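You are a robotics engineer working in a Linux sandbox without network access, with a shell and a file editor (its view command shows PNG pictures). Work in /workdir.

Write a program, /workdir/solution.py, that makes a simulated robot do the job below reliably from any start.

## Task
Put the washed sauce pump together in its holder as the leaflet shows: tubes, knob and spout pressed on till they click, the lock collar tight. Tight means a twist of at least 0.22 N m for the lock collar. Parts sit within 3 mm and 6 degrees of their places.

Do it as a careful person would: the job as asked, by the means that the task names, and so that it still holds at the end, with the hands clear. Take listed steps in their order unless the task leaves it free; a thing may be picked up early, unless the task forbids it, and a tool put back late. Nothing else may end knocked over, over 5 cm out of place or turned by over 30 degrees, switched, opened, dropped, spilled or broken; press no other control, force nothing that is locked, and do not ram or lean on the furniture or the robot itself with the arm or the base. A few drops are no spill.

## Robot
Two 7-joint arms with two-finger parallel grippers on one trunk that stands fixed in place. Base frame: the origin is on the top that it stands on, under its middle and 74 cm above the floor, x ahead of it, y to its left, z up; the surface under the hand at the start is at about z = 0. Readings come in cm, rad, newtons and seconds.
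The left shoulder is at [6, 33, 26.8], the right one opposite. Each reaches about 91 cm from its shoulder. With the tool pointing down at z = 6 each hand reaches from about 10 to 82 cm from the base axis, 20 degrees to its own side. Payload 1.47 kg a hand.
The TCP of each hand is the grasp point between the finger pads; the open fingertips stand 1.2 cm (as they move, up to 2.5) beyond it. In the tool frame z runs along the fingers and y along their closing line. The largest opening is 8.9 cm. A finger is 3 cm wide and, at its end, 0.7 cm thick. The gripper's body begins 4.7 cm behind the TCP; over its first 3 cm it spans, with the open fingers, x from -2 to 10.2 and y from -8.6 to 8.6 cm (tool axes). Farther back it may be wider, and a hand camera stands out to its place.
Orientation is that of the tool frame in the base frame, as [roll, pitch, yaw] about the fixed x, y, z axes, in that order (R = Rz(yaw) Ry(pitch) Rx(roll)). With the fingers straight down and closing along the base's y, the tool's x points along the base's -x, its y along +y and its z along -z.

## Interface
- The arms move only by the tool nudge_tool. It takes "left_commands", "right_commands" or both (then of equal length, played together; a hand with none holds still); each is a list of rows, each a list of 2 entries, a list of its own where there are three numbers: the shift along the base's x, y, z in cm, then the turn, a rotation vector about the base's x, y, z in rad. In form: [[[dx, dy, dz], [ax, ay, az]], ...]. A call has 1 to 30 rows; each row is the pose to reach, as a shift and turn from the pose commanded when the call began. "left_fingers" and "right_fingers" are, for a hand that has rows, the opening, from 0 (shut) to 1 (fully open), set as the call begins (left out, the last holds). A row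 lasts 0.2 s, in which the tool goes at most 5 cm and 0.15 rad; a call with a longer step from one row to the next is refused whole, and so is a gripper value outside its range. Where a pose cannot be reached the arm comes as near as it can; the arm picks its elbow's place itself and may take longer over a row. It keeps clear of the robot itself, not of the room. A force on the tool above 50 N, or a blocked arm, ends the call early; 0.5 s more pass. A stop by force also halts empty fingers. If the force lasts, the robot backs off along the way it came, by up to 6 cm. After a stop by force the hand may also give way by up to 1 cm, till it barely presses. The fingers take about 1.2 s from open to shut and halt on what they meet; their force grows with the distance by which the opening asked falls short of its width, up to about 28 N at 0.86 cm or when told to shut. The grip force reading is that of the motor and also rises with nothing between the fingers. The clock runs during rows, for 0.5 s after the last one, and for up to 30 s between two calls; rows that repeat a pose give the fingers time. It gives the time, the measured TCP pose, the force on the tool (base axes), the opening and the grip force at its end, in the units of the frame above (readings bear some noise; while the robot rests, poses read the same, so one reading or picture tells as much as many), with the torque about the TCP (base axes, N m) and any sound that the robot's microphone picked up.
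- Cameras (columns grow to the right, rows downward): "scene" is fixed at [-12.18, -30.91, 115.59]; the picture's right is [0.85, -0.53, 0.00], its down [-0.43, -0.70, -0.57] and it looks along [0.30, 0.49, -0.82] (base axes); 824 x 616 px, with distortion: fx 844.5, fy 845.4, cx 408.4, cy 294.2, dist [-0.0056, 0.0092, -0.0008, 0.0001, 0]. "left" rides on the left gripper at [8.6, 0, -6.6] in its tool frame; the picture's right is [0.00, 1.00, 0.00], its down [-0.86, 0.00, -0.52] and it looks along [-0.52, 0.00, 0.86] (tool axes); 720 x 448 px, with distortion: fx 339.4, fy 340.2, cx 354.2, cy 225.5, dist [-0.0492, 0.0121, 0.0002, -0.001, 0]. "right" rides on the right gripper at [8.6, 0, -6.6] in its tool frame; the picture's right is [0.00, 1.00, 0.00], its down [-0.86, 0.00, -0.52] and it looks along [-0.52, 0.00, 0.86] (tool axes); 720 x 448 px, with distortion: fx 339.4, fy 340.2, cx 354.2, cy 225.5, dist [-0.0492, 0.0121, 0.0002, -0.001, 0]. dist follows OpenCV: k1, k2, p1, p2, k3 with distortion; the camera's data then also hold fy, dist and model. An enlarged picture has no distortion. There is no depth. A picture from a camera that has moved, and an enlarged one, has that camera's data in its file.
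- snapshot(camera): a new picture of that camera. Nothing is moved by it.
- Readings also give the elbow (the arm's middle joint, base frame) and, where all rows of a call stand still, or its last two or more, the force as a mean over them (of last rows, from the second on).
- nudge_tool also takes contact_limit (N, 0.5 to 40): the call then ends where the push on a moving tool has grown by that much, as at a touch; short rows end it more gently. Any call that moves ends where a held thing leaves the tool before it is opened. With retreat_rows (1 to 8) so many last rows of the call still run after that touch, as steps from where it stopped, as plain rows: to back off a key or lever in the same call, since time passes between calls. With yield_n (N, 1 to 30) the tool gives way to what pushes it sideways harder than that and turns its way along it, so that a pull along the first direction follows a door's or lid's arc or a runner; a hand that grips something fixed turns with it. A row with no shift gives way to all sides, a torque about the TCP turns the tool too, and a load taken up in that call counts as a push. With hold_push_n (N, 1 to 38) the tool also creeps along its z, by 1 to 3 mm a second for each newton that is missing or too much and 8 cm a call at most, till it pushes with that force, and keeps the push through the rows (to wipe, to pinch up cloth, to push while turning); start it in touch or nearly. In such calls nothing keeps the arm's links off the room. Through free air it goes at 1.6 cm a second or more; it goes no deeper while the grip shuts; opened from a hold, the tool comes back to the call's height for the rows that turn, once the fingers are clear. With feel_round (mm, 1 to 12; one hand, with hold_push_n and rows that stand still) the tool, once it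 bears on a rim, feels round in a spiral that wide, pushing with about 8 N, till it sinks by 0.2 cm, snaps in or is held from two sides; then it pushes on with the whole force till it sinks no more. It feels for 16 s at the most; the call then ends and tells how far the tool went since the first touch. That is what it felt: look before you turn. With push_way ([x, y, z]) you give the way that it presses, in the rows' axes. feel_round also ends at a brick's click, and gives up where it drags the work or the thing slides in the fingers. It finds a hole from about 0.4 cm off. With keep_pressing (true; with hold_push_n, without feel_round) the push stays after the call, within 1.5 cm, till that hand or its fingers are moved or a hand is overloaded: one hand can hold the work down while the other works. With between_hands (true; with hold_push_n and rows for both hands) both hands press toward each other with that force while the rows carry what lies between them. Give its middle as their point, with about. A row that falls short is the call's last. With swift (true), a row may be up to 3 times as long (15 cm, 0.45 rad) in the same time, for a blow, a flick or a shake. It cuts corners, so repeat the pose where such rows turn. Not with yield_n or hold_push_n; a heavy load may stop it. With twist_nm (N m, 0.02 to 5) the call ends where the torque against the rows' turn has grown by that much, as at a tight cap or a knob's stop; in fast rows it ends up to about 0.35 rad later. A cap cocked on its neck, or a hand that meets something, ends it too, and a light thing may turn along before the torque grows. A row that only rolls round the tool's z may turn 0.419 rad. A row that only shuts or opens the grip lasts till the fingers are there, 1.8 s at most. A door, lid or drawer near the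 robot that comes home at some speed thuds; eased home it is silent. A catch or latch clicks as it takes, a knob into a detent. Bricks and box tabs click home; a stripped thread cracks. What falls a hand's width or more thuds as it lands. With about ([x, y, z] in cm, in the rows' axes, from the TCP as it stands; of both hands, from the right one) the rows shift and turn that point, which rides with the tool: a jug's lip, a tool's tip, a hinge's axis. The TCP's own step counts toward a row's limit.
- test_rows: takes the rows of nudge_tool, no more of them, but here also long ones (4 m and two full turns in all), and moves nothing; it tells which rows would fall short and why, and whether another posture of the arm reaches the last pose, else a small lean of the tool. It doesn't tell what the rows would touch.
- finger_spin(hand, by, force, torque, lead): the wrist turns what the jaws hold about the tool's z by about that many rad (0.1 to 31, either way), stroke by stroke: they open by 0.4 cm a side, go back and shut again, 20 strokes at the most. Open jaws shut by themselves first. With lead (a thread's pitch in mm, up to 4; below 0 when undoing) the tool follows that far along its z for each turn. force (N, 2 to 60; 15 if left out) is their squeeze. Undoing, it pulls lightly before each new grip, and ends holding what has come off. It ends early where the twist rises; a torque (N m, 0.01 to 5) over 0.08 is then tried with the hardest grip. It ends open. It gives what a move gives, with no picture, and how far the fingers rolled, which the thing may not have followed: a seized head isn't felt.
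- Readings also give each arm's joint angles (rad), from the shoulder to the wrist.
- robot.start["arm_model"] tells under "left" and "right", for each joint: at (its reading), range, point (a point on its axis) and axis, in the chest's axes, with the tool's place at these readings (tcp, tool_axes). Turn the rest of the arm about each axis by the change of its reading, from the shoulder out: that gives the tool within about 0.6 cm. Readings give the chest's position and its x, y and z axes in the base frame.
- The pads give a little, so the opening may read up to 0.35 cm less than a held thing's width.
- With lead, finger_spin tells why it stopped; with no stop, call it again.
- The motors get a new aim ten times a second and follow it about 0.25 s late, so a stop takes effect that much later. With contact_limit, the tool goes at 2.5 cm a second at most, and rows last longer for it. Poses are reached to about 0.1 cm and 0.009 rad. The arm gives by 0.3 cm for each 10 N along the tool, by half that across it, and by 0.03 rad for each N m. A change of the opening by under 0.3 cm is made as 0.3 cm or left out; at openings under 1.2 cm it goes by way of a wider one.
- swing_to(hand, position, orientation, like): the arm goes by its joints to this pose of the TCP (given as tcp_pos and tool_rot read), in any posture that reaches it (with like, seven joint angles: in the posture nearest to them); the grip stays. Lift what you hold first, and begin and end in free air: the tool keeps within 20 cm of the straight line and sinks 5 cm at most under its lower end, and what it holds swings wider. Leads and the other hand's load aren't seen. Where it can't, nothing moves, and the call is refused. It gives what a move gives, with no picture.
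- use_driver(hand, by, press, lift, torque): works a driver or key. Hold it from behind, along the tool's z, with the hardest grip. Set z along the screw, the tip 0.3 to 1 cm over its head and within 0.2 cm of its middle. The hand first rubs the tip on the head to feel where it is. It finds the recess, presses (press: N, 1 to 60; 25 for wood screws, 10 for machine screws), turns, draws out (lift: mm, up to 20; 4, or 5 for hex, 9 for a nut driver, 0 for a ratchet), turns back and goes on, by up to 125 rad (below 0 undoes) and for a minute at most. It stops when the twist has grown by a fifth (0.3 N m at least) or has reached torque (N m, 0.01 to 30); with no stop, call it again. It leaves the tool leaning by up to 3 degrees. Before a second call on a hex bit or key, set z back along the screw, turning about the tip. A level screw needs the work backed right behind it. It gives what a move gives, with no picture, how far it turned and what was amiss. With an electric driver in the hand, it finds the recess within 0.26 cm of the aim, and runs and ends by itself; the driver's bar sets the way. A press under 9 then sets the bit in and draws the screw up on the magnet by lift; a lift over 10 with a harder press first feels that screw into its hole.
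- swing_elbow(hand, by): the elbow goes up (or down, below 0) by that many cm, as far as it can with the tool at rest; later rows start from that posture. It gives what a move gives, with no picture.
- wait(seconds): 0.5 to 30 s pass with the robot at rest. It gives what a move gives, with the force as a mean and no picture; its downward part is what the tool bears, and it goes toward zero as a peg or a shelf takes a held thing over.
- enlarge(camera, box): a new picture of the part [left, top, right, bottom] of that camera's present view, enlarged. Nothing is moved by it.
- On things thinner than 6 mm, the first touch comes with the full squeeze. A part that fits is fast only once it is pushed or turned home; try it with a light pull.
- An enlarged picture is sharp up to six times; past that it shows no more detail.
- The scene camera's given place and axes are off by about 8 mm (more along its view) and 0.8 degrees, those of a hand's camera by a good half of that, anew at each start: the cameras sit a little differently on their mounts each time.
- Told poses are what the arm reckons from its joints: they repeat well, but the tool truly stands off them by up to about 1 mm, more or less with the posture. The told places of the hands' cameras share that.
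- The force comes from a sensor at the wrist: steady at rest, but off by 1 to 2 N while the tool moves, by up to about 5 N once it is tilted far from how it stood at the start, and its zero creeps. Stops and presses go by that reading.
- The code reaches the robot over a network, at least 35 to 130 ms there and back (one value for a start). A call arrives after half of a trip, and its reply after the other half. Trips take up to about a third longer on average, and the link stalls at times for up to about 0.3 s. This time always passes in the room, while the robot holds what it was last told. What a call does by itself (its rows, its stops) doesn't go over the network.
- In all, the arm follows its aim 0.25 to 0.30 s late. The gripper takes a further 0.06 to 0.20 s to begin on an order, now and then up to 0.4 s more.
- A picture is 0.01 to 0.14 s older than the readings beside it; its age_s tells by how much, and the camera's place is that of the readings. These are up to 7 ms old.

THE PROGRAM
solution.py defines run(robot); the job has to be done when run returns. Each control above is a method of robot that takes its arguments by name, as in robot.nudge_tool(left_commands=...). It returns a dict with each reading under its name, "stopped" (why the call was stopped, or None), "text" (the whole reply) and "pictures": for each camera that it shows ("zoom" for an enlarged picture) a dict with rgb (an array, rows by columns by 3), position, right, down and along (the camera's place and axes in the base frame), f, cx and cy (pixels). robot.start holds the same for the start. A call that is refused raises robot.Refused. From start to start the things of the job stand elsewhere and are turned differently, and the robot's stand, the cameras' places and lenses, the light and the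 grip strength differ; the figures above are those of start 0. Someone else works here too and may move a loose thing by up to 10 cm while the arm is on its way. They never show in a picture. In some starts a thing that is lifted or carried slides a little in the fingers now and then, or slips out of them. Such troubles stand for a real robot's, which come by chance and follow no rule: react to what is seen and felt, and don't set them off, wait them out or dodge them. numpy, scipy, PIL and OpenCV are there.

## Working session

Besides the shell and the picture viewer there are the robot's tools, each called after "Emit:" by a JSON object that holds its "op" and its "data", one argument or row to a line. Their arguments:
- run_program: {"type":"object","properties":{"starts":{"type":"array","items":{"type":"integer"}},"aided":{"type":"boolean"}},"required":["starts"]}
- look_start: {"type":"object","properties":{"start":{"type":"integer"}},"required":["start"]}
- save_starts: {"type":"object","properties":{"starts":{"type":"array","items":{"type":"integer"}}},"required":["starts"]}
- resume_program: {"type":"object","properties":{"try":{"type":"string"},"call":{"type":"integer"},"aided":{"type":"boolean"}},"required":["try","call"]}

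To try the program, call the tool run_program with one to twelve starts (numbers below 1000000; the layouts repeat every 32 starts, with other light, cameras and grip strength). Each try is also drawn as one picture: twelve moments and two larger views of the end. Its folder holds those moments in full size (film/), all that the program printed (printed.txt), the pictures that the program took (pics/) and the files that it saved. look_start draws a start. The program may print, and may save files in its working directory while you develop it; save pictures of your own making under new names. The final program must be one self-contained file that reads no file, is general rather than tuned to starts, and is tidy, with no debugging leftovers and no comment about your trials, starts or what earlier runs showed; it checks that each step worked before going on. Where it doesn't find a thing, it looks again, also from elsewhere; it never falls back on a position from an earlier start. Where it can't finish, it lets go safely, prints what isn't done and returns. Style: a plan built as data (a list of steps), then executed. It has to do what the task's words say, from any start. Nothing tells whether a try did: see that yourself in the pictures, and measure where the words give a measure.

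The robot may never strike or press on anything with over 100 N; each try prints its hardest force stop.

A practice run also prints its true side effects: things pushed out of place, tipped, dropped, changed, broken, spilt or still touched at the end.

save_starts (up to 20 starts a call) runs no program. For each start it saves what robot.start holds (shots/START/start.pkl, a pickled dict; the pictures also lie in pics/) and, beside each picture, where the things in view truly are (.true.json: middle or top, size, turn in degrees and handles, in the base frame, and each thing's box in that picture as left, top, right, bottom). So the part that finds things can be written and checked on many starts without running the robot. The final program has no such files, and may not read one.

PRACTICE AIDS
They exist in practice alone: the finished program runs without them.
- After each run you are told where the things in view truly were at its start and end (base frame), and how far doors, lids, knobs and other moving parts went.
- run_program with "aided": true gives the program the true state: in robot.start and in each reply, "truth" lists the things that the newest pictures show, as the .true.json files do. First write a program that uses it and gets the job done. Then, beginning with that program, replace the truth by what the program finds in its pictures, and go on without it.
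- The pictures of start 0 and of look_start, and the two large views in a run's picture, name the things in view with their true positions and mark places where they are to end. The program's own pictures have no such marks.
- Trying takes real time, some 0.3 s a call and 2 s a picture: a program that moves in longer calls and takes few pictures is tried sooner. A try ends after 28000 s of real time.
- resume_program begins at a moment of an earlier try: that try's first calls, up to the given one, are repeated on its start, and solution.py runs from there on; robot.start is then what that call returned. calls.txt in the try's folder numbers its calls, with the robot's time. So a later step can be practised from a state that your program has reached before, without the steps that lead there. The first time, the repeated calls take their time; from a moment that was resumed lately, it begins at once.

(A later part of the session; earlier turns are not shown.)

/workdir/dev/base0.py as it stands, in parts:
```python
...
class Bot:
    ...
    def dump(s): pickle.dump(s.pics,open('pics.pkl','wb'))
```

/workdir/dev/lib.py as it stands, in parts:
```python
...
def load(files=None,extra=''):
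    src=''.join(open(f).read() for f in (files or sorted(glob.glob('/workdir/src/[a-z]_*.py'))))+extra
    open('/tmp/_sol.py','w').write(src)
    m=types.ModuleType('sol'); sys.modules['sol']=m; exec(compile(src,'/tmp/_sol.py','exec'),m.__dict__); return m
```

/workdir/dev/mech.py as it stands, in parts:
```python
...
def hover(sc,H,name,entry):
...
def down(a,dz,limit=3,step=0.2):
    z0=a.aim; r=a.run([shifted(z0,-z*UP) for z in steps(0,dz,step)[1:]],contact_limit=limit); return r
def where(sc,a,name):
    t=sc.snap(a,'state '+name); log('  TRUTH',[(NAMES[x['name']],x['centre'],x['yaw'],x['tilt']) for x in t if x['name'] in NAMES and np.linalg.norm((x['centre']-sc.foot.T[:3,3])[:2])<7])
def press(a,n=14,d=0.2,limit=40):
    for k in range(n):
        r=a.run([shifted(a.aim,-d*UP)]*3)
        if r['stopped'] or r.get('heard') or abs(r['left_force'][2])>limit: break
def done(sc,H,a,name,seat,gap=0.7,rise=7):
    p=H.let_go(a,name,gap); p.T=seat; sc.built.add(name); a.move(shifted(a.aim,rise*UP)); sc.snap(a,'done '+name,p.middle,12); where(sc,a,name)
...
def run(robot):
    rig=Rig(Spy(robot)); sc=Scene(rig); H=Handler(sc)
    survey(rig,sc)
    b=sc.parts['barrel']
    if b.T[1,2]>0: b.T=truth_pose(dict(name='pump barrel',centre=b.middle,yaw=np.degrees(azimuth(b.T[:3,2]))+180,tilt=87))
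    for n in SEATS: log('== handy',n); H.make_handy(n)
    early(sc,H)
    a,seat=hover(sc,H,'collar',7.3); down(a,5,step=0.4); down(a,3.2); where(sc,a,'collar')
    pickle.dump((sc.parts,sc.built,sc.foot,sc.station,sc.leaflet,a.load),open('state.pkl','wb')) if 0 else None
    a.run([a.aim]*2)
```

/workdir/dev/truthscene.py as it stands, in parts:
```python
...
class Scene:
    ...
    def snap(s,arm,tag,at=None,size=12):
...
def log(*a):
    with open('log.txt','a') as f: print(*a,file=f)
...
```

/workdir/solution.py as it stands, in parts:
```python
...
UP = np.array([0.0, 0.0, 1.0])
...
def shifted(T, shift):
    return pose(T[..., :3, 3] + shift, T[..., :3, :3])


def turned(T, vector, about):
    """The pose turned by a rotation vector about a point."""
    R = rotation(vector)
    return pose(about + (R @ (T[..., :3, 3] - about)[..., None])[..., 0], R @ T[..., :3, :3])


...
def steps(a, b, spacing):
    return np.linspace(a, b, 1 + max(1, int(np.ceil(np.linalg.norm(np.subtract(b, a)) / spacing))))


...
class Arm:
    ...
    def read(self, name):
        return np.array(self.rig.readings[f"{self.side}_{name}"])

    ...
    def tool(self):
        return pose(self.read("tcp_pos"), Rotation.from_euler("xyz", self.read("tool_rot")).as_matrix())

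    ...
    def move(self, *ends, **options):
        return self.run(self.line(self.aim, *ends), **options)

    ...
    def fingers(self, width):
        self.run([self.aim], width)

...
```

Emit:
{"op": "run_program", "data": {
  "starts": [0],
  "aided": true
}}

```text
start 0: the program crashed; ended at 238 s after 188 calls; force stops 1, the hardest at 50 N; side effects: none; picture: runs/012_start0/film.png
truly, at the start (base frame, cm): valve ball middle [22.4, 33.7, 0.7], turned 94.0 degrees; valve ball middle [42.6, 39.8, 0.7], turned 24.0 degrees; return spring middle [45.6, 34.1, 2.3], turned 35.0 degrees; plunger middle [33.8, 58.1, 5.8], turned 161.0 degrees; pump cover middle [28.1, 3.6, 0.4], turned -93.0 degrees; portion ring middle [9.1, 11.2, 0.6], turned 72.0 degrees; portion ring middle [22.5, 17.2, 0.6], turned -104.0 degrees; outlet tube middle [44.5, 47.5, 6.8], turned -90.0 degrees; lock collar middle [43.2, 18.9, 0.9], turned -96.0 degrees; red knob middle [28.8, 15.5, 1.5], turned -171.0 degrees; swivel spout middle [45.6, 3.6, 1.6], turned 8.0 degrees; brass rinse nozzle middle [40.0, -11.5, 1.8], turned -90.0 degrees; grey wash jet middle [35.0, -11.5, 1.8], turned -90.0 degrees; grey wash jet middle [45.0, -11.5, 1.8], turned -90.0 degrees; brass rinse nozzle middle [30.0, -11.5, 1.8], turned -90.0 degrees; valve foot middle [30.0, 31.5, 2.3], turned -90.0 degrees
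truly, at the end (base frame, cm): valve ball middle [30.1, 28.5, 3.3], turned 9.0 degrees; return spring middle [45.6, 34.1, 2.3], turned 35.0 degrees; plunger middle [33.8, 58.1, 5.8], turned 161.0 degrees; pump cover middle [28.1, 3.6, 0.4], turned -93.0 degrees; portion ring middle [16.0, 2.5, 0.6], turned 72.0 degrees; portion ring middle [22.5, 17.2, 0.6], turned -104.0 degrees; pump barrel middle [30.1, 33.5, 7.6], turned 180.0 degrees; outlet tube middle [37.4, 25.2, 1.5], turned 147.0 degrees; lock collar middle [43.2, 18.9, 0.9], turned -96.0 degrees; red knob middle [28.8, 15.5, 1.5], turned -171.0 degrees; swivel spout middle [45.6, 3.6, 1.6], turned 8.0 degrees; valve foot middle [30.1, 31.5, 2.3], turned -90.0 degrees; sauce pump leaflet middle [61.4, 31.5, 13.3], turned -90.0 degrees
Traceback (most recent call last):
  File "solution.py", line 1043, in run
    early(sc,H)
    ~~~~~^^^^^^
  File "solution.py", line 1033, in early
    a,seat=hover(sc,H,n,1.5); down(a,2.2,4); press(a); a.move(shifted(a.tool,0.05*UP)); done(sc,H,a,n,seat)
           ~~~~~^^^^^^^^^^^^
  File "solution.py", line 1012, in hover
    assert a.go(tool_at(a,seat,entry+3.5),rel,then=[tool_at(a,seat,0)])
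           ~~~~^^^^^^^^^^^^^^^^^^^^^^^^^^^^^^^^^^^^^^^^^^^^^^^^^^^^^^^^
  File "solution.py", line 619, in go
    return cost < np.inf and (self.cross(end, relief, onward, floor, q)
                              ~~~~~~~~~~^^^^^^^^^^^^^^^^^^^^^^^^^^^^^^^
  File "solution.py", line 612, in cross
    self.travel(path)
    ~~~~~~~~~~~^^^^^^
  File "solution.py", line 589, in travel
    self.check_load()
    ~~~~~~~~~~~~~~~^^
  File "solution.py", line 595, in check_load
    raise Trouble(f"the {self.load.kind} left the fingers")
<run_path>.Trouble: the tube left the fingers
```

```bash
cd /workdir; sed -n '50,400p' runs/012_start0/log.txt | sed 's/ q \[.*\]//' | cut -c1-230
```

```text
52 enlarge {'camera': 'left', 'box': [263, 200, 448, 315]}
  look ball 1 [22.4  33.7   0.65] ([22.4, 33.7, 0.7], 94.0, 0)
53 t68.5 nudge l 2 {'contact_limit': 4} p [22.36, 33.67, 5.67] r [-3.14, -0.522, 2.356] F [-0.1, 0.1, 0.2] M [-0.03, -0.03, 0.0] w 3.32 0.1  
54 t69.2 nudge l 1  p [22.49, 33.62, 5.66] r [3.142, -0.52, 2.356] F [-0.1, 0.3, 0.1] M [-0.05, -0.02, 0.01] w 3.32 0.1  
55 t71.2 nudge l 7 {'contact_limit': 4} p [22.4, 33.66, 3.14] r [-3.14, -0.522, 2.356] F [0.2, 0.5, 0.4] M [-0.09, -0.01, 0.04] w 3.32 0.0  
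56 t72.6 nudge l 1 {'left_fingers': 0.0} p [22.4, 33.66, 3.14] r [-3.14, -0.522, 2.356] F [0.3, 0.5, 0.4] M [-0.1, 0.01, 0.05] w 1.28 27.7  
57 t73.4 nudge l 1  p [22.39, 33.66, 5.65] r [-3.14, -0.52, 2.356] F [0.0, 0.5, -0.1] M [-0.06, -0.01, 0.02] w 1.28 27.8  
58 test left left hand would fall short: row 15, 16, 17, 18, 19, 20, 21, 22, 23, 24, 25 (row 15: the arm would meet the robot's body; short by 0.4 cm and 2.112 rad; another posture of the arm reaches the last pose)
60 t76.3 nudge l 10  p [34.99, 34.13, 30.39] r [-3.14, -0.001, 2.356] F [0.0, 0.2, -0.1] M [-0.03, 0.01, -0.02] w 1.28 28.1  
61 t81.7 swing l 0  p [20.3, 7.79, 30.28] r [-3.14, 0.004, -2.88] F [0.5, 0.2, -0.1] M [-0.03, 0.07, -0.01] w 1.28 28.4  
63 t84.4 nudge l 10  p [19.06, 10.04, 4.31] r [3.14, -0.518, -2.881] F [0.3, 0.3, -0.1] M [-0.05, 0.04, 0.02] w 1.28 27.7  
64 t86.5 nudge l 9 {'contact_limit': 2.5} p [19.08, 9.97, 3.14] r [3.138, -0.518, -2.881] F [0.0, 0.3, 0.3] M [-0.04, 0.0, 0.03] w 1.28 28.0 stopped in row 8 (left hand): the force on the tool changed by as much as was asked; the 
65 t87.7 nudge l 1 {'left_fingers': 0.33} p [19.04, 10.0, 3.13] r [3.138, -0.518, -2.881] F [0.3, 0.2, 0.1] M [-0.03, 0.02, 0.01] w 2.83 0.0  
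66 t88.9 nudge l 3  p [20.9, 10.6, 9.12] r [3.14, -0.518, -2.881] F [0.2, 0.1, -0.1] M [-0.04, 0.02, 0.01] w 2.83 0.0  
67 enlarge {'camera': 'left', 'box': [259, 199, 444, 315]}
  look ball 1 [19.   10.    0.65] ([19.0, 10.0, 0.7], 154.0, 2)
== handy ball 2
== handy barrel
68 t91.2 nudge l 1 {'left_fingers': 0.63} p [20.91, 10.55, 9.11] r [3.138, -0.518, -2.881] F [0.0, 0.0, 0.0] M [-0.01, -0.01, 0.0] w 5.56 0.2  
70 t93.5 nudge l 8  p [21.99, 8.95, 30.04] r [-3.137, 0.0, -2.879] F [0.3, 0.1, 0.3] M [-0.02, 0.04, -0.01] w 5.56 0.1  
71 t96.5 swing l 0  p [19.76, 58.6, 29.97] r [3.14, -0.002, -1.229] F [0.1, -0.1, -0.1] M [0.02, 0.01, 0.0] w 5.56 0.1  
73 t99.2 nudge l 9  p [19.83, 58.34, 9.74] r [2.848, 0.454, -1.296] F [-0.1, -0.1, 0.1] M [-0.01, -0.03, -0.01] w 5.56 0.1  
74 enlarge {'camera': 'left', 'box': [61, 5, 618, 354]}
  look barrel [18.1 58.8  2.1] ([18.1, 58.8, 2.1], 114.0, 87)
75 t101.4 nudge l 2 {'contact_limit': 4} p [18.2, 59.69, 6.32] r [2.85, 0.452, -1.295] F [0.1, 0.2, 0.1] M [-0.03, 0.0, 0.02] w 5.56 0.0  
76 t103.4 nudge l 7 {'contact_limit': 4} p [18.24, 59.69, 3.83] r [2.848, 0.452, -1.297] F [-0.1, 0.1, 0.2] M [-0.04, -0.05, 0.0] w 5.56 0.1  
77 t104.8 nudge l 1 {'left_fingers': 0.0} p [18.24, 59.71, 3.84] r [2.848, 0.452, -1.297] F [-0.3, 0.2, 0.4] M [-0.03, -0.02, -0.01] w 3.49 28.4  
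78 t105.6 nudge l 1  p [18.21, 59.64, 6.32] r [2.85, 0.454, -1.295] F [0.4, -0.3, -0.7] M [0.02, -0.01, -0.01] w 3.49 27.7  
80 t108.3 nudge l 10  p [18.22, 59.65, 32.78] r [-3.138, 0.002, -1.232] F [0.2, 0.1, -1.4] M [0.0, 0.02, -0.01] w 3.49 27.7  
81 t110.5 swing l 0  p [11.67, 61.44, 32.77] r [3.141, 0.0, 0.262] F [0.2, -0.1, -1.3] M [0.01, 0.05, 0.0] w 3.49 28.0  
83 t113.4 nudge l 11  p [11.17, 59.03, 5.47] r [-3.138, -1.045, 0.255] F [0.2, -0.3, -1.6] M [0.03, -0.01, 0.03] w 3.49 28.3  
84 t115.5 nudge l 9 {'contact_limit': 2.5} p [11.25, 59.03, 4.28] r [-3.14, -1.045, 0.255] F [-0.2, 0.4, 0.1] M [0.03, -0.06, 0.02] w 3.49 28.1 stopped in row 8 (left hand): the force on the tool changed by as much as was asked; t
85 t116.7 nudge l 1 {'left_fingers': 0.58} p [11.26, 59.03, 4.27] r [-3.14, -1.047, 0.256] F [0.0, -0.2, -0.4] M [0.03, -0.06, 0.01] w 5.25 0.1  
86 t117.9 nudge l 3  p [7.88, 58.14, 8.76] r [-3.138, -1.045, 0.255] F [0.3, 0.1, -0.2] M [0.01, -0.01, -0.01] w 5.25 0.0  
87 enlarge {'camera': 'left', 'box': [90, 84, 618, 414]}
  look barrel [13.   59.5   4.95] ([13.1, 59.5, 5.0], -150.0, 0)
== handy tube
== handy spring
== handy plunger
== handy cover
== handy collar
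== handy ring 1
88 t120.3 nudge l 1 {'left_fingers': 0.52} p [7.9, 58.15, 8.75] r [-3.14, -1.047, 0.256] F [0.3, 0.0, -0.3] M [0.02, -0.01, 0.0] w 4.64 0.1  
90 t123.5 nudge l 12  p [8.21, 61.94, 30.04] r [-3.138, -0.002, 0.258] F [0.2, 0.0, 0.1] M [-0.01, 0.03, -0.01] w 4.64 0.1  
91 t127.3 swing l 0  p [10.43, 4.34, 30.01] r [-3.138, -0.001, -1.044] F [0.3, 0.7, 0.3] M [-0.1, 0.05, -0.01] w 4.64 0.0  
93 t130.0 nudge l 10  p [9.51, 10.48, 9.4] r [-3.138, 0.0, -1.044] F [0.2, 0.5, 0.3] M [-0.08, 0.02, 0.0] w 4.64 0.0  
94 enlarge {'camera': 'left', 'box': [236, 153, 472, 301]}
  look ring 1 [ 9.1 11.2  0.6] ([9.1, 11.2, 0.6], 72.0, 0)
95 t132.3 nudge l 2 {'contact_limit': 4} p [9.51, 10.54, 5.37] r [-3.14, -0.001, -1.044] F [0.4, 0.4, 0.0] M [-0.06, 0.06, 0.0] w 4.64 0.2  
96 t134.3 nudge l 7 {'contact_limit': 4} p [9.5, 10.47, 2.95] r [-3.14, -0.001, -1.044] F [0.1, 0.4, -0.2] M [-0.07, 0.02, 0.0] w 4.64 0.1  
97 t135.6 nudge l 1 {'left_fingers': 0.0} p [9.5, 10.48, 2.95] r [-3.14, -0.001, -1.044] F [0.1, 0.4, -0.3] M [-0.06, 0.0, 0.0] w 2.52 27.4  
98 t136.4 nudge l 1  p [9.52, 10.44, 5.5] r [-3.14, -0.003, -1.044] F [0.1, -0.4, 0.2] M [0.04, 0.01, -0.01] w 2.52 27.9  
100 t139.2 nudge l 10  p [16.42, 1.72, 4.14] r [-3.14, -0.001, -1.044] F [-0.1, -0.2, -0.2] M [0.02, -0.03, 0.0] w 2.52 27.8  
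101 t141.5 nudge l 9 {'contact_limit': 2.5} p [16.39, 1.72, 2.92] r [-3.14, -0.001, -1.044] F [0.4, 0.3, 0.0] M [-0.06, 0.05, 0.01] w 2.52 27.7 stopped in row 9 (left hand): the force on the tool changed by as much as was asked; t
102 t142.7 nudge l 1 {'left_fingers': 0.47} p [16.39, 1.73, 2.91] r [-3.14, -0.001, -1.044] F [0.4, 0.4, -0.2] M [-0.06, 0.05, 0.0] w 4.16 0.1  
103 t143.9 nudge l 3  p [16.38, 1.83, 9.44] r [-3.14, -0.003, -1.044] F [0.2, 0.1, 0.3] M [-0.02, 0.02, -0.01] w 4.16 0.0  
104 enlarge {'camera': 'left', 'box': [236, 153, 472, 300]}
  look ring 1 [16.   2.5  0.6] ([16.0, 2.5, 0.6], 72.0, 0)
== handy ring 2
== handy knob
== handy spout
== take ball 1
105 t145.7 nudge l 1 {'left_fingers': 0.37} p [16.38, 1.82, 9.41] r [-3.14, -0.001, -1.044] F [0.3, 0.1, 0.1] M [-0.02, 0.04, 0.0] w 3.23 0.1  
107 t151.0 nudge l 23  p [18.99, 10.07, 9.24] r [3.141, 0.0, 2.875] F [0.3, 0.2, 0.2] M [-0.04, 0.03, 0.0] w 3.23 0.0  
108 enlarge {'camera': 'left', 'box': [254, 155, 450, 277]}
  look ball 1 [19.   10.    0.65] ([19.0, 10.0, 0.7], 154.0, 2)
109 t153.2 nudge l 2 {'contact_limit': 4} p [19.03, 10.13, 5.25] r [-3.14, 0.002, 2.875] F [0.4, 0.0, 0.1] M [-0.01, 0.06, 0.0] w 3.23 0.0  
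110 t154.0 nudge l 1  p [18.99, 10.03, 5.26] r [-3.14, 0.002, 2.875] F [0.4, 0.5, 0.0] M [-0.08, 0.06, 0.0] w 3.23 0.1  
111 t156.0 nudge l 7 {'contact_limit': 4} p [19.08, 10.05, 2.72] r [3.141, 0.0, 2.876] F [0.6, 0.6, -0.1] M [-0.09, 0.09, 0.0] w 3.23 0.0  
112 t157.6 nudge l 1 {'left_fingers': 0.0} p [19.08, 10.05, 2.71] r [3.141, 0.0, 2.876] F [0.5, 0.7, 0.0] M [-0.1, 0.07, 0.0] w 1.28 27.8  
113 t158.3 nudge l 1  p [19.01, 10.1, 5.26] r [3.14, 0.002, 2.876] F [0.3, 0.4, -0.3] M [-0.07, 0.04, 0.0] w 1.28 28.0  
114 enlarge {'camera': 'left', 'box': [255, 245, 452, 368]}
116 t161.2 nudge l 10  p [20.29, 7.82, 30.25] r [3.141, 0.0, 2.876] F [0.3, 0.6, -0.2] M [-0.09, 0.03, 0.0] w 1.28 27.8  
117 t163.8 swing l 0  p [34.98, 33.73, 30.18] r [3.136, -0.002, -1.571] F [0.5, 0.2, -0.3] M [-0.04, 0.08, 0.0] w 1.28 27.9  
119 t166.2 nudge l 8  p [29.92, 33.58, 10.3] r [-3.14, 0.0, -1.572] F [0.6, 0.4, -0.3] M [-0.06, 0.08, 0.0] w 1.28 28.0  
120 t167.0 nudge l 1  p [30.04, 33.52, 10.29] r [-3.14, 0.0, -1.572] F [0.4, 0.3, -0.3] M [-0.05, 0.05, 0.0] w 1.28 26.9  
121 enlarge {'camera': 'left', 'box': [151, 149, 559, 404]}
  held at [30.04 33.46  8.23] [([30.1, 33.4, 8.2], -101.0, 1), ([42.6, 39.8, 0.7], 24.0, 0)]
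122 t167.9 nudge l 1  p [29.97, 33.55, 7.14] r [-3.142, 0.0, -1.572] F [0.0, -0.2, -0.6] M [0.03, 0.0, 0.01] w 1.28 27.6  
123 t168.8 nudge l 2 {'contact_limit': 3} p [29.99, 33.56, 6.77] r [-3.14, 0.0, -1.572] F [0.3, 0.4, -0.3] M [-0.06, 0.03, 0.0] w 1.28 27.5  
124 t169.8 nudge l 1 {'left_fingers': 0.26} p [29.99, 33.56, 6.77] r [-3.14, 0.0, -1.572] F [0.3, 0.5, -0.2] M [-0.08, 0.04, 0.0] w 2.31 0.0  
125 t170.8 nudge l 2  p [29.99, 33.57, 13.85] r [-3.138, 0.002, -1.572] F [0.8, 0.4, -0.1] M [-0.06, 0.11, 0.0] w 2.31 0.1  
126 enlarge {'camera': 'left', 'box': [183, 90, 525, 304]}
127 snapshot {'camera': 'left'}
  TRUTH [('ball', [30.0, 33.5, 3.3], -101.0, 2), ('foot', [30.0, 31.5, 2.3], -90.0, 0)]
== take ball 2
128 t172.3 nudge l 1 {'left_fingers': 0.35} p [29.99, 33.58, 13.83] r [-3.14, 0.0, -1.572] F [0.7, 0.5, -0.2] M [-0.07, 0.1, 0.0] w 3.13 0.2  
130 t174.6 nudge l 8  p [42.66, 39.79, 9.24] r [-3.141, -0.004, -1.311] F [0.3, 0.1, 0.7] M [-0.02, 0.03, 0.0] w 3.13 0.1  
131 enlarge {'camera': 'left', 'box': [257, 155, 453, 278]}
  look ball 2 [42.6  39.8   0.65] ([42.6, 39.8, 0.7], 24.0, 0)
132 t176.9 nudge l 2 {'contact_limit': 4} p [42.56, 39.83, 5.23] r [3.141, -0.003, -1.312] F [0.5, 0.1, -0.1] M [-0.02, 0.08, 0.01] w 3.13 0.0  
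133 t178.8 nudge l 7 {'contact_limit': 4} p [42.59, 39.83, 2.71] r [-3.14, -0.003, -1.312] F [0.7, 0.2, 0.1] M [-0.03, 0.09, 0.0] w 3.13 0.0  
134 t180.2 nudge l 1 {'left_fingers': 0.0} p [42.58, 39.83, 2.71] r [-3.14, -0.003, -1.312] F [0.7, 0.1, 0.1] M [-0.02, 0.09, 0.0] w 1.28 28.3  
135 t181.0 nudge l 1  p [42.56, 39.82, 5.22] r [3.141, -0.002, -1.312] F [0.8, 0.2, -0.2] M [-0.03, 0.11, 0.0] w 1.28 27.7  
136 enlarge {'camera': 'left', 'box': [255, 246, 452, 369]}
138 t183.8 nudge l 9  p [29.92, 28.54, 10.25] r [3.138, -0.002, -1.569] F [0.6, 0.2, 0.1] M [-0.03, 0.08, 0.0] w 1.28 28.6  
139 t184.5 nudge l 1  p [30.08, 28.58, 10.25] r [3.14, -0.002, -1.569] F [0.4, 0.5, -0.1] M [-0.08, 0.06, 0.0] w 1.28 28.4  
140 enlarge {'camera': 'left', 'box': [150, 148, 561, 404]}
  held at [30.08 28.55  8.19] [([30.0, 33.5, 3.3], -101.0, 2), ([30.1, 28.6, 8.2], 9.0, 0)]
141 t185.4 nudge l 1  p [30.03, 28.56, 7.22] r [3.14, -0.002, -1.569] F [1.0, 0.4, 0.3] M [-0.06, 0.14, 0.0] w 1.28 28.3  
142 t186.4 nudge l 2 {'contact_limit': 3} p [30.05, 28.51, 6.82] r [3.138, -0.002, -1.569] F [0.4, 0.0, -0.2] M [0.0, 0.05, 0.0] w 1.28 27.7  
143 t187.6 nudge l 1 {'left_fingers': 0.26} p [30.04, 28.51, 6.82] r [3.14, -0.002, -1.569] F [0.5, 0.0, -0.1] M [-0.01, 0.06, 0.0] w 2.31 0.0  
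144 t188.5 nudge l 2  p [29.97, 28.51, 13.79] r [3.142, -0.003, -1.569] F [0.5, 0.3, 0.0] M [-0.04, 0.06, 0.0] w 2.31 0.2  
145 enlarge {'camera': 'left', 'box': [183, 93, 524, 306]}
146 snapshot {'camera': 'left'}
  TRUTH [('ball', [30.0, 33.5, 3.3], -101.0, 2), ('ball', [30.0, 28.6, 3.3], 9.0, 5), ('foot', [30.0, 31.5, 2.3], -90.0, 0)]
== take barrel
147 t190.4 nudge l 1 {'left_fingers': 0.63} p [30.0, 28.51, 13.79] r [3.138, -0.002, -1.569] F [0.5, 0.2, 0.0] M [-0.04, 0.06, 0.0] w 5.65 0.1  
149 t193.8 nudge l 14  p [13.04, 59.5, 16.98] r [3.14, -0.002, -1.047] F [0.6, 0.0, 0.4] M [-0.01, 0.1, 0.0] w 5.65 0.0  
150 enlarge {'camera': 'left', 'box': [146, 58, 559, 317]}
  look barrel [13.1  59.5   4.95] ([13.1, 59.5, 5.0], -150.0, 0)
151 t196.1 nudge l 2 {'contact_limit': 4} p [13.13, 59.49, 12.9] r [3.138, -0.002, -1.047] F [0.4, 0.0, -0.1] M [-0.01, 0.05, 0.01] w 5.65 0.0  
152 t198.1 nudge l 7 {'contact_limit': 4} p [13.11, 59.5, 10.4] r [3.14, -0.002, -1.047] F [0.5, 0.2, 0.0] M [-0.03, 0.07, 0.0] w 5.65 0.0  
153 t199.5 nudge l 1 {'left_fingers': 0.0} p [13.11, 59.5, 10.41] r [3.14, 0.0, -1.047] F [0.4, 0.1, 0.2] M [-0.03, 0.07, 0.0] w 3.59 27.8  
154 t200.2 nudge l 1  p [13.11, 59.53, 12.99] r [3.14, 0.0, -1.047] F [0.5, 0.4, -1.0] M [-0.05, 0.06, 0.0] w 3.59 28.0  
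155 enlarge {'camera': 'left', 'box': [105, 96, 602, 407]}
157 t203.6 nudge l 13  p [30.04, 33.46, 18.01] r [-3.14, -0.002, -1.571] F [0.3, 0.1, -1.3] M [-0.02, 0.04, -0.01] w 3.59 27.9  
158 enlarge {'camera': 'left', 'box': [218, 108, 491, 278]}
  held at [30.05 33.45 12.55] [([30.0, 33.5, 12.5], 180.0, 0)]
159 t204.5 nudge l 1  p [29.99, 33.46, 14.96] r [-3.138, -0.002, -1.571] F [0.2, -0.2, -0.9] M [0.02, 0.02, 0.0] w 3.59 28.1  
160 t206.4 nudge l 11 {'contact_limit': 4} p [30.02, 33.45, 14.11] r [-3.141, -0.002, -1.571] F [-0.1, 0.2, 0.2] M [-0.03, 0.11, 0.01] w 3.59 27.9 stopped in row 7 (left hand): the force on the tool changed by as much as was asked
161 t207.6 nudge l 3  p [30.03, 33.45, 14.11] r [-3.141, -0.002, -1.571] F [-0.3, 0.3, 2.4] M [-0.05, 0.18, 0.0] w 3.59 27.9  
162 t208.8 nudge l 3  p [30.03, 33.51, 14.04] r [-3.141, -0.004, -1.571] F [-0.8, -0.4, 6.2] M [-0.14, 0.27, -0.01] w 3.59 27.5  
163 t209.9 nudge l 3  p [30.11, 33.49, 13.98] r [3.138, -0.002, -1.571] F [-2.0, -0.2, 9.2] M [-0.09, 0.37, 0.01] w 3.59 27.5  
164 t211.1 nudge l 3  p [30.16, 33.52, 13.89] r [3.14, -0.003, -1.571] F [-2.1, -0.5, 11.1] M [-0.14, 0.37, 0.0] w 3.59 27.9  
165 t212.3 nudge l 3  p [30.13, 33.49, 13.57] r [-3.14, -0.002, -1.571] F [-1.2, 0.3, 8.0] M [-0.04, 0.26, 0.01] w 3.59 27.6  
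166 t213.5 nudge l 3  p [30.16, 33.47, 13.57] r [3.142, 0.0, -1.571] F [-2.5, 0.7, 12.4] M [0.0, 0.39, 0.01] w 3.59 27.7  
167 t214.7 nudge l 3  p [30.24, 33.5, 13.53] r [3.142, -0.002, -1.571] F [-3.1, 0.1, 16.2] M [-0.08, 0.47, 0.0] w 3.59 27.8  
168 t215.8 nudge l 3  p [30.27, 33.52, 13.5] r [3.14, -0.002, -1.571] F [-4.0, 0.0, 18.6] M [-0.16, 0.53, 0.0] w 3.59 27.5  
169 t217.0 nudge l 3  p [30.32, 33.53, 13.45] r [3.136, -0.002, -1.571] F [-5.0, 0.0, 22.4] M [-0.15, 0.71, 0.01] w 3.59 27.7  
170 t218.2 nudge l 3  p [30.31, 33.52, 13.4] r [3.138, -0.002, -1.571] F [-5.1, 0.3, 26.3] M [-0.11, 0.75, 0.01] w 3.59 27.9  
171 t219.4 nudge l 3  p [30.33, 33.49, 13.37] r [3.136, 0.0, -1.571] F [-6.2, 0.4, 29.2] M [-0.08, 0.85, 0.0] w 3.59 27.7  
172 t220.4 nudge l 3  p [30.17, 33.48, 12.96] r [3.13, 0.0, -1.571] F [-1.7, 0.2, 0.9] M [-0.04, 0.19, 0.0] w 3.59 27.6 stopped in row 3 (left hand): the force on the tool passed its limit at 50 N (the readings {'heard': 'snap'}
173 t221.2 nudge l 1  p [30.17, 33.48, 12.95] r [3.133, 0.0, -1.573] F [0.8, 0.3, -2.8] M [-0.04, 0.09, -0.03] w 3.59 28.0  
174 t222.4 nudge l 1 {'left_fingers': 0.56} p [30.28, 33.49, 13.03] r [3.133, 0.0, -1.571] F [0.7, 0.4, -0.3] M [-0.06, 0.09, 0.0] w 5.04 0.1  
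175 t223.3 nudge l 2  p [30.2, 33.49, 19.99] r [3.135, 0.0, -1.573] F [0.5, 0.3, 0.3] M [-0.05, 0.06, 0.01] w 5.04 0.0  
176 enlarge {'camera': 'left', 'box': [199, 87, 513, 283]}
177 snapshot {'camera': 'left'}
  TRUTH [('ball', [30.1, 33.4, 3.3], -101.0, 4), ('ball', [30.1, 28.5, 3.3], 9.0, 3), ('barrel', [30.1, 33.5, 7.6], 180.0, 1), ('foot', [30.1, 31.5, 2.3], -90.0, 0)]
== take tube
178 t225.0 nudge l 1 {'left_fingers': 0.4} p [30.23, 33.51, 20.02] r [3.133, 0.0, -1.573] F [0.5, 0.3, 0.3] M [-0.05, 0.06, 0.0] w 3.63 0.1  
180 t228.7 nudge l 15  p [44.6, 47.57, 17.79] r [-3.141, 0.0, 0.004] F [0.5, 0.2, 0.1] M [-0.02, 0.05, 0.0] w 3.63 0.0  
181 enlarge {'camera': 'left', 'box': [115, 46, 596, 347]}
  look tube [44.5 47.5  6.8] ([44.5, 47.5, 6.8], -90.0, 0)
182 t230.9 nudge l 2 {'contact_limit': 4} p [44.56, 47.51, 13.73] r [-3.141, 0.001, 0.004] F [0.6, 0.2, -0.3] M [-0.03, 0.07, 0.01] w 3.63 0.0  
183 t232.9 nudge l 7 {'contact_limit': 4} p [44.55, 47.49, 11.32] r [-3.14, 0.001, 0.004] F [0.4, 0.4, 0.0] M [-0.05, 0.05, 0.01] w 3.63 0.1  
184 t234.3 nudge l 1 {'left_fingers': 0.0} p [44.55, 47.5, 11.32] r [-3.14, 0.0, 0.004] F [0.4, 0.4, 0.1] M [-0.04, 0.05, 0.0] w 1.6 28.0  
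185 t235.1 nudge l 1  p [44.56, 47.5, 13.83] r [-3.14, 0.0, 0.002] F [0.5, 0.1, -0.8] M [-0.03, 0.06, 0.0] w 1.6 27.8  
186 enlarge {'camera': 'left', 'box': [56, 75, 651, 447]}
188 t237.8 nudge l 16  p [35.68, 32.45, 25.0] r [-3.135, 0.004, -1.088] F [0.8, 0.4, 0.0] M [-0.06, 0.1, -0.01] w 0.0 19.8 stopped in row 11 (left hand): the held thing left the tool; the commanded pose is now the {'heard': 'thud'
```

View /workdir/runs/012_start0/film.png

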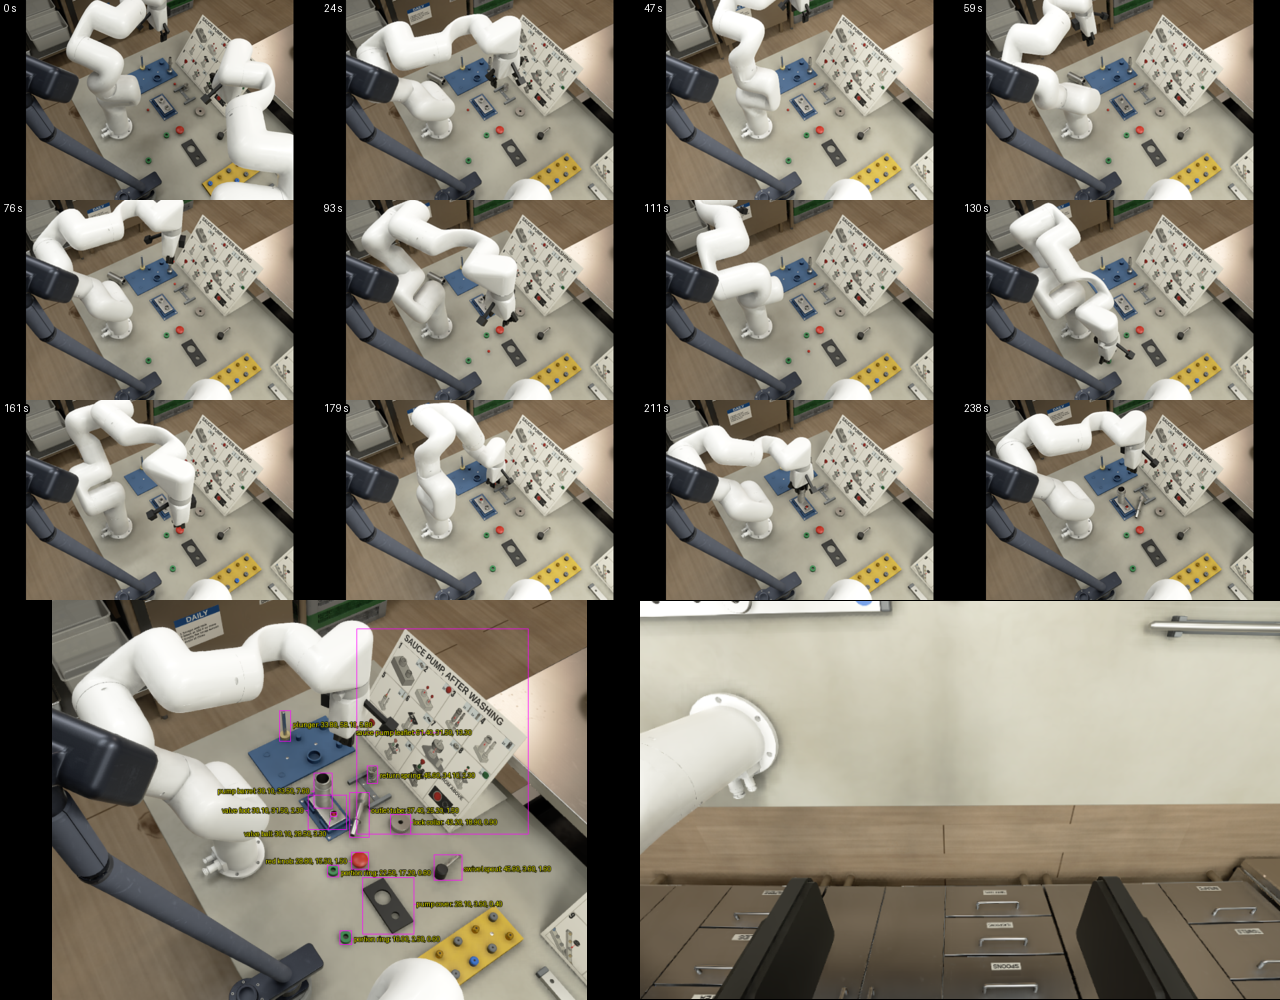

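```bash
cd /workdir; python - <<'EOF'
s=open('dev/mech.py').read()
a=s.index("def press(a"); b=s.index("def done(")
s=s[:a]+'''def press(a,n=20,d=0.2,limit=42):
    F0=a.read('force')
    for k in range(n):
        side=(a.read('force')-F0)*[1,1,0]*0.025*(k>0)
        r=a.run([shifted(a.aim,side-d*UP)]*3)
        if r['stopped'] or r.get('heard') or abs(r['left_force'][2])>limit: break
'''+s[b:]
a=s.index("    a,seat=hover(sc,H,'collar'")
s=s[:a]+'''    a,seat=hover(sc,H,'collar',7.3); down(a,5,step=0.4); down(a,3.2); where(sc,a,'collar')
    save(sc,rig,'collar')
    late(sc,H,a,seat)
def save(sc,rig,tag):
    log('SAVE',tag,rig.robot.n)
    pickle.dump(dict(parts={n:(p.kind,p.T) for n,p in sc.parts.items()},built=sc.built,foot=sc.foot.T,leaflet=sc.leaflet.T,aim=rig.left.aim,load=rig.left.load and (rig.left.load.kind,rig.left.load.T)),open(f'state_{tag}.pkl','wb'))
def twist(a,angle,**k):
    c=a.aim[:3,3].copy(); r=a.run([turned(a.aim,x*UP,c) for x in steps(0,angle,0.14)[1:]],**k)
    if 'hold_push_n' in k: a.aim[2,3]=a.tool[2,3]
    return r
def late(sc,H,a,seat):
    twist(a,0.9,hold_push_n=3)
    for k in range(12):
        r=twist(a,-1.8,hold_push_n=4,twist_nm=0.3); where(sc,a,'collar')
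        if r['stopped']: break
        a.fingers(5.5); twist(a,1.8); a.fingers(0)
    sc.snap(a,'screwed',seat[:3,3],10)
    done(sc,H,a,'collar',seat,0.4,rise=10); save(sc,sc.rig,'rings')
    for n,e in(('ring 1',5.6),('ring 2',4.4)):
        a,seat=hover(sc,H,n,e); down(a,e+0.6,step=0.3); done(sc,H,a,n,seat,0.5,rise=9)
    save(sc,sc.rig,'knob')
    a,seat=hover(sc,H,'knob',1.2); down(a,1.5); press(a,22,0.3); where(sc,a,'knob'); a.move(shifted(a.tool,1.5*UP)); done(sc,H,a,'knob',seat)
    a,seat=hover(sc,H,'spout',1.5); down(a,2.2); press(a); a.move(shifted(a.tool,0.05*UP)); done(sc,H,a,'spout',seat,rise=12)
'''
open('dev/mech.py','w').write(s)
EOF
cat src/[a-z]_*.py dev/truthscene.py dev/mech.py > solution.py
```

```text
(no output)
```

Emit:
{"op": "run_program", "data": {
  "starts": [32,64,96],
  "aided": true
}}

```text
start 32: the program crashed; ended at 108 s after 81 calls; force stops 0; side effects: none; picture: runs/013_start32/film.png
truly, at the start (base frame, cm): valve ball middle [22.4, 33.7, 0.7], turned 94.0 degrees; valve ball middle [42.6, 39.9, 0.7], turned 24.0 degrees; return spring middle [45.6, 34.1, 2.3], turned 35.0 degrees; plunger middle [33.8, 58.1, 5.8], turned 161.0 degrees; pump cover middle [28.1, 3.6, 0.4], turned -93.0 degrees; portion ring middle [22.5, 17.2, 0.6], turned -104.0 degrees; pump barrel middle [18.0, 58.8, 2.1], turned 114.0 degrees; outlet tube middle [44.5, 47.5, 6.8], turned -90.0 degrees; lock collar middle [43.2, 18.9, 0.9], turned -96.0 degrees; red knob middle [28.7, 15.6, 1.5], turned -171.0 degrees; swivel spout middle [45.6, 3.6, 1.6], turned 8.0 degrees; brass rinse nozzle middle [40.0, -11.5, 1.8], turned -90.0 degrees; grey wash jet middle [35.0, -11.5, 1.8], turned -90.0 degrees; grey wash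 jet middle [45.0, -11.5, 1.8], turned -90.0 degrees; brass rinse nozzle middle [30.0, -11.5, 1.8], turned -90.0 degrees; grey wash jet middle [40.0, -16.5, 1.8], turned -90.0 degrees
truly, at the end (base frame, cm): valve ball middle [19.0, 10.0, 0.7], turned 154.0 degrees; valve ball middle [42.6, 39.9, 0.7], turned 24.0 degrees; return spring middle [45.6, 34.1, 2.3], turned 35.0 degrees; plunger middle [33.8, 58.1, 5.8], turned 161.0 degrees; pump cover middle [28.1, 3.6, 0.4], turned -93.0 degrees; portion ring middle [9.1, 11.2, 0.6], turned 72.0 degrees; portion ring middle [22.5, 17.2, 0.6], turned -104.0 degrees; pump barrel middle [12.0, 58.2, 2.1], turned -157.0 degrees; outlet tube middle [44.5, 47.5, 6.8], turned -90.0 degrees; red knob middle [28.7, 15.6, 1.5], turned -171.0 degrees; valve foot middle [30.0, 31.5, 2.3], turned -90.0 degrees
Traceback (most recent call last):
  File "solution.py", line 1044, in run
    for n in SEATS: log('== handy',n); H.make_handy(n)
                                       ~~~~~~~~~~~~^^^
  File "solution.py", line 902, in make_handy
    self.move_aside(name)
    ~~~~~~~~~~~~~~~^^^^^^
  File "solution.py", line 881, in move_aside
    return self.set_down(name, arm)
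           ~~~~~~~~~~~~~^^^^^^^^^^^
  File "solution.py", line 863, in set_down
    if arm.go(shifted(tool, 1.2 * UP), relief, then=[tool]):
       ~~~~~~^^^^^^^^^^^^^^^^^^^^^^^^^^^^^^^^^^^^^^^^^^^^^^
  File "solution.py", line 620, in go
    or (self.swing(end, relief) and self.cross(end, relief, onward, floor)))
        ~~~~~~~~~~^^^^^^^^^^^^^
  File "solution.py", line 625, in swing
    if not self.cross(here, relief):
           ~~~~~~~~~~^^^^^^^^^^^^^^
  File "solution.py", line 612, in cross
    self.travel(path)
    ~~~~~~~~~~~^^^^^^
  File "solution.py", line 589, in travel
    self.check_load()
    ~~~~~~~~~~~~~~~^^
  File "solution.py", line 595, in check_load
    raise Trouble(f"the {self.load.kind} left the fingers")
<run_path>.Trouble: the barrel left the fingers

start 64: the program crashed; ended at 334 s after 258 calls; force stops 0; side effects: none; picture: runs/013_start64/film.png
truly, at the start (base frame, cm): valve ball middle [22.4, 33.7, 0.7], turned 94.0 degrees; valve ball middle [42.6, 39.8, 0.7], turned 24.0 degrees; return spring middle [45.6, 34.1, 2.3], turned 35.0 degrees; plunger middle [33.8, 58.1, 5.8], turned 161.0 degrees; pump cover middle [28.1, 3.6, 0.4], turned -93.0 degrees; portion ring middle [9.1, 11.2, 0.6], turned 72.0 degrees; portion ring middle [22.5, 17.2, 0.6], turned -104.0 degrees; pump barrel middle [18.1, 58.8, 2.1], turned 114.0 degrees; outlet tube middle [44.5, 47.5, 6.8], turned -90.0 degrees; lock collar middle [43.2, 18.9, 0.9], turned -96.0 degrees; red knob middle [28.8, 15.5, 1.5], turned -171.0 degrees; swivel spout middle [45.6, 3.6, 1.6], turned 8.0 degrees; grey wash jet middle [45.0, -11.5, 1.8], turned -90.0 degrees; brass rinse nozzle middle [40.0, -11.5, 1.8], turned -90.0 degrees; grey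 wash jet middle [35.0, -11.5, 1.8], turned -90.0 degrees; sauce pump leaflet middle [61.4, 31.5, 13.3], turned -90.0 degrees
truly, at the end (base frame, cm): plunger middle [30.0, 33.6, 13.6], turned 71.0 degrees; pump cover middle [24.0, 8.3, 0.4], turned -97.0 degrees; portion ring middle [16.0, 2.5, 0.6], turned 73.0 degrees; portion ring middle [22.5, 17.2, 0.6], turned -104.0 degrees; pump barrel middle [30.0, 33.5, 7.6], turned -45.0 degrees; outlet tube middle [30.0, 28.5, 8.6], turned -180.0 degrees; red knob middle [28.8, 15.5, 1.5], turned -171.0 degrees; swivel spout middle [45.6, 3.6, 1.6], turned 8.0 degrees; brass rinse nozzle middle [30.0, -11.5, 1.8], turned -90.0 degrees; blue drive jet middle [25.0, -11.5, 1.8], turned -90.0 degrees; grey wash jet middle [35.0, -11.5, 1.8], turned -90.0 degrees; brass rinse nozzle middle [40.0, -11.5, 1.8], turned -90.0 degrees; blue drive jet middle [35.0, -16.5, 1.8], turned -90.0 degrees; grey wash jet middle [45.0, -11.5, 1.8], turned -90.0 degrees; grey wash jet middle [40.0, -16.5, 1.8], turned -90.0 degrees; brass rinse nozzle middle [45.0, -16.5, 1.8], turned -90.0 degrees
Traceback (most recent call last):
  File "solution.py", line 1045, in run
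    early(sc,H)
    ~~~~~^^^^^^
  File "solution.py", line 1038, in early
    a,seat=hover(sc,H,'cover',8.1); down(a,4.1,step=0.4); a.settle(tool_at(a,seat,4.4),a.load.T[:3,3]); down(a,4.7); done(sc,H,a,'cover',seat,rise=10)
           ~~~~~^^^^^^^^^^^^^^^^^^
  File "solution.py", line 1007, in hover
    assert H.take(name,a,True)
           ~~~~~~^^^^^^^^^^^^^
  File "solution.py", line 830, in take
    raise Trouble(f"the fingers shut at {width:.1f} cm, not on the {name}")
<run_path>.Trouble: the fingers shut at 0.0 cm, not on the cover

start 96: the program crashed; ended at 138 s after 100 calls; force stops 0; side effects: none; picture: runs/013_start96/film.png
truly, at the start (base frame, cm): valve ball middle [22.4, 33.7, 0.7], turned 94.0 degrees; valve ball middle [42.6, 39.9, 0.7], turned 24.0 degrees; return spring middle [45.6, 34.1, 2.3], turned 35.0 degrees; plunger middle [33.8, 58.1, 5.8], turned 161.0 degrees; pump cover middle [28.1, 3.6, 0.4], turned -93.0 degrees; portion ring middle [9.1, 11.2, 0.6], turned 72.0 degrees; portion ring middle [22.5, 17.2, 0.6], turned -104.0 degrees; pump barrel middle [18.0, 58.8, 2.1], turned 114.0 degrees; outlet tube middle [44.5, 47.5, 6.8], turned -90.0 degrees; lock collar middle [43.2, 18.9, 0.9], turned -96.0 degrees; red knob middle [28.7, 15.6, 1.5], turned -171.0 degrees; swivel spout middle [45.6, 3.6, 1.6], turned 8.0 degrees; grey wash jet middle [45.0, -11.5, 1.8], turned -90.0 degrees; brass rinse nozzle middle [40.0, -11.5, 1.8], turned -90.0 degrees; brass rinse nozzle middle [45.0, -16.5, 1.8], turned -90.0 degrees; grey wash jet middle [35.0, -11.5, 1.8], turned -90.0 degrees
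truly, at the end (base frame, cm): valve ball middle [19.0, 10.0, 0.7], turned 154.0 degrees; valve ball middle [42.6, 39.9, 0.7], turned 24.0 degrees; return spring middle [45.6, 34.1, 2.3], turned 35.0 degrees; plunger middle [33.8, 58.1, 5.8], turned 161.0 degrees; pump cover middle [28.1, 3.6, 0.4], turned -93.0 degrees; portion ring middle [4.4, 16.5, 0.6], turned 76.0 degrees; portion ring middle [22.5, 17.2, 0.6], turned -104.0 degrees; pump barrel middle [13.0, 59.5, 5.0], turned -149.0 degrees; outlet tube middle [44.5, 47.5, 6.8], turned -90.0 degrees; lock collar middle [43.2, 18.9, 0.9], turned -96.0 degrees; red knob middle [28.7, 15.6, 1.5], turned -171.0 degrees; swivel spout middle [45.6, 3.6, 1.6], turned 8.0 degrees; valve foot middle [30.0, 31.5, 2.3], turned -90.0 degrees; grey wash jet middle [35.0, -11.5, 1.8], turned -90.0 degrees; brass rinse nozzle middle [40.0, -11.5, 1.8], turned -90.0 degrees; grey wash jet middle [45.0, -11.5, 1.8], turned -90.0 degrees
Traceback (most recent call last):
  File "solution.py", line 1044, in run
    for n in SEATS: log('== handy',n); H.make_handy(n)
                                       ~~~~~~~~~~~~^^^
  File "solution.py", line 902, in make_handy
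    self.move_aside(name)
    ~~~~~~~~~~~~~~~^^^^^^
  File "solution.py", line 880, in move_aside
    if not scene.lying_on(part) and self.take(name, arm, False):
                                    ~~~~~~~~~^^^^^^^^^^^^^^^^^^
  File "solution.py", line 830, in take
    raise Trouble(f"the fingers shut at {width:.1f} cm, not on the {name}")
<run_path>.Trouble: the fingers shut at 0.0 cm, not on the ring 1
```

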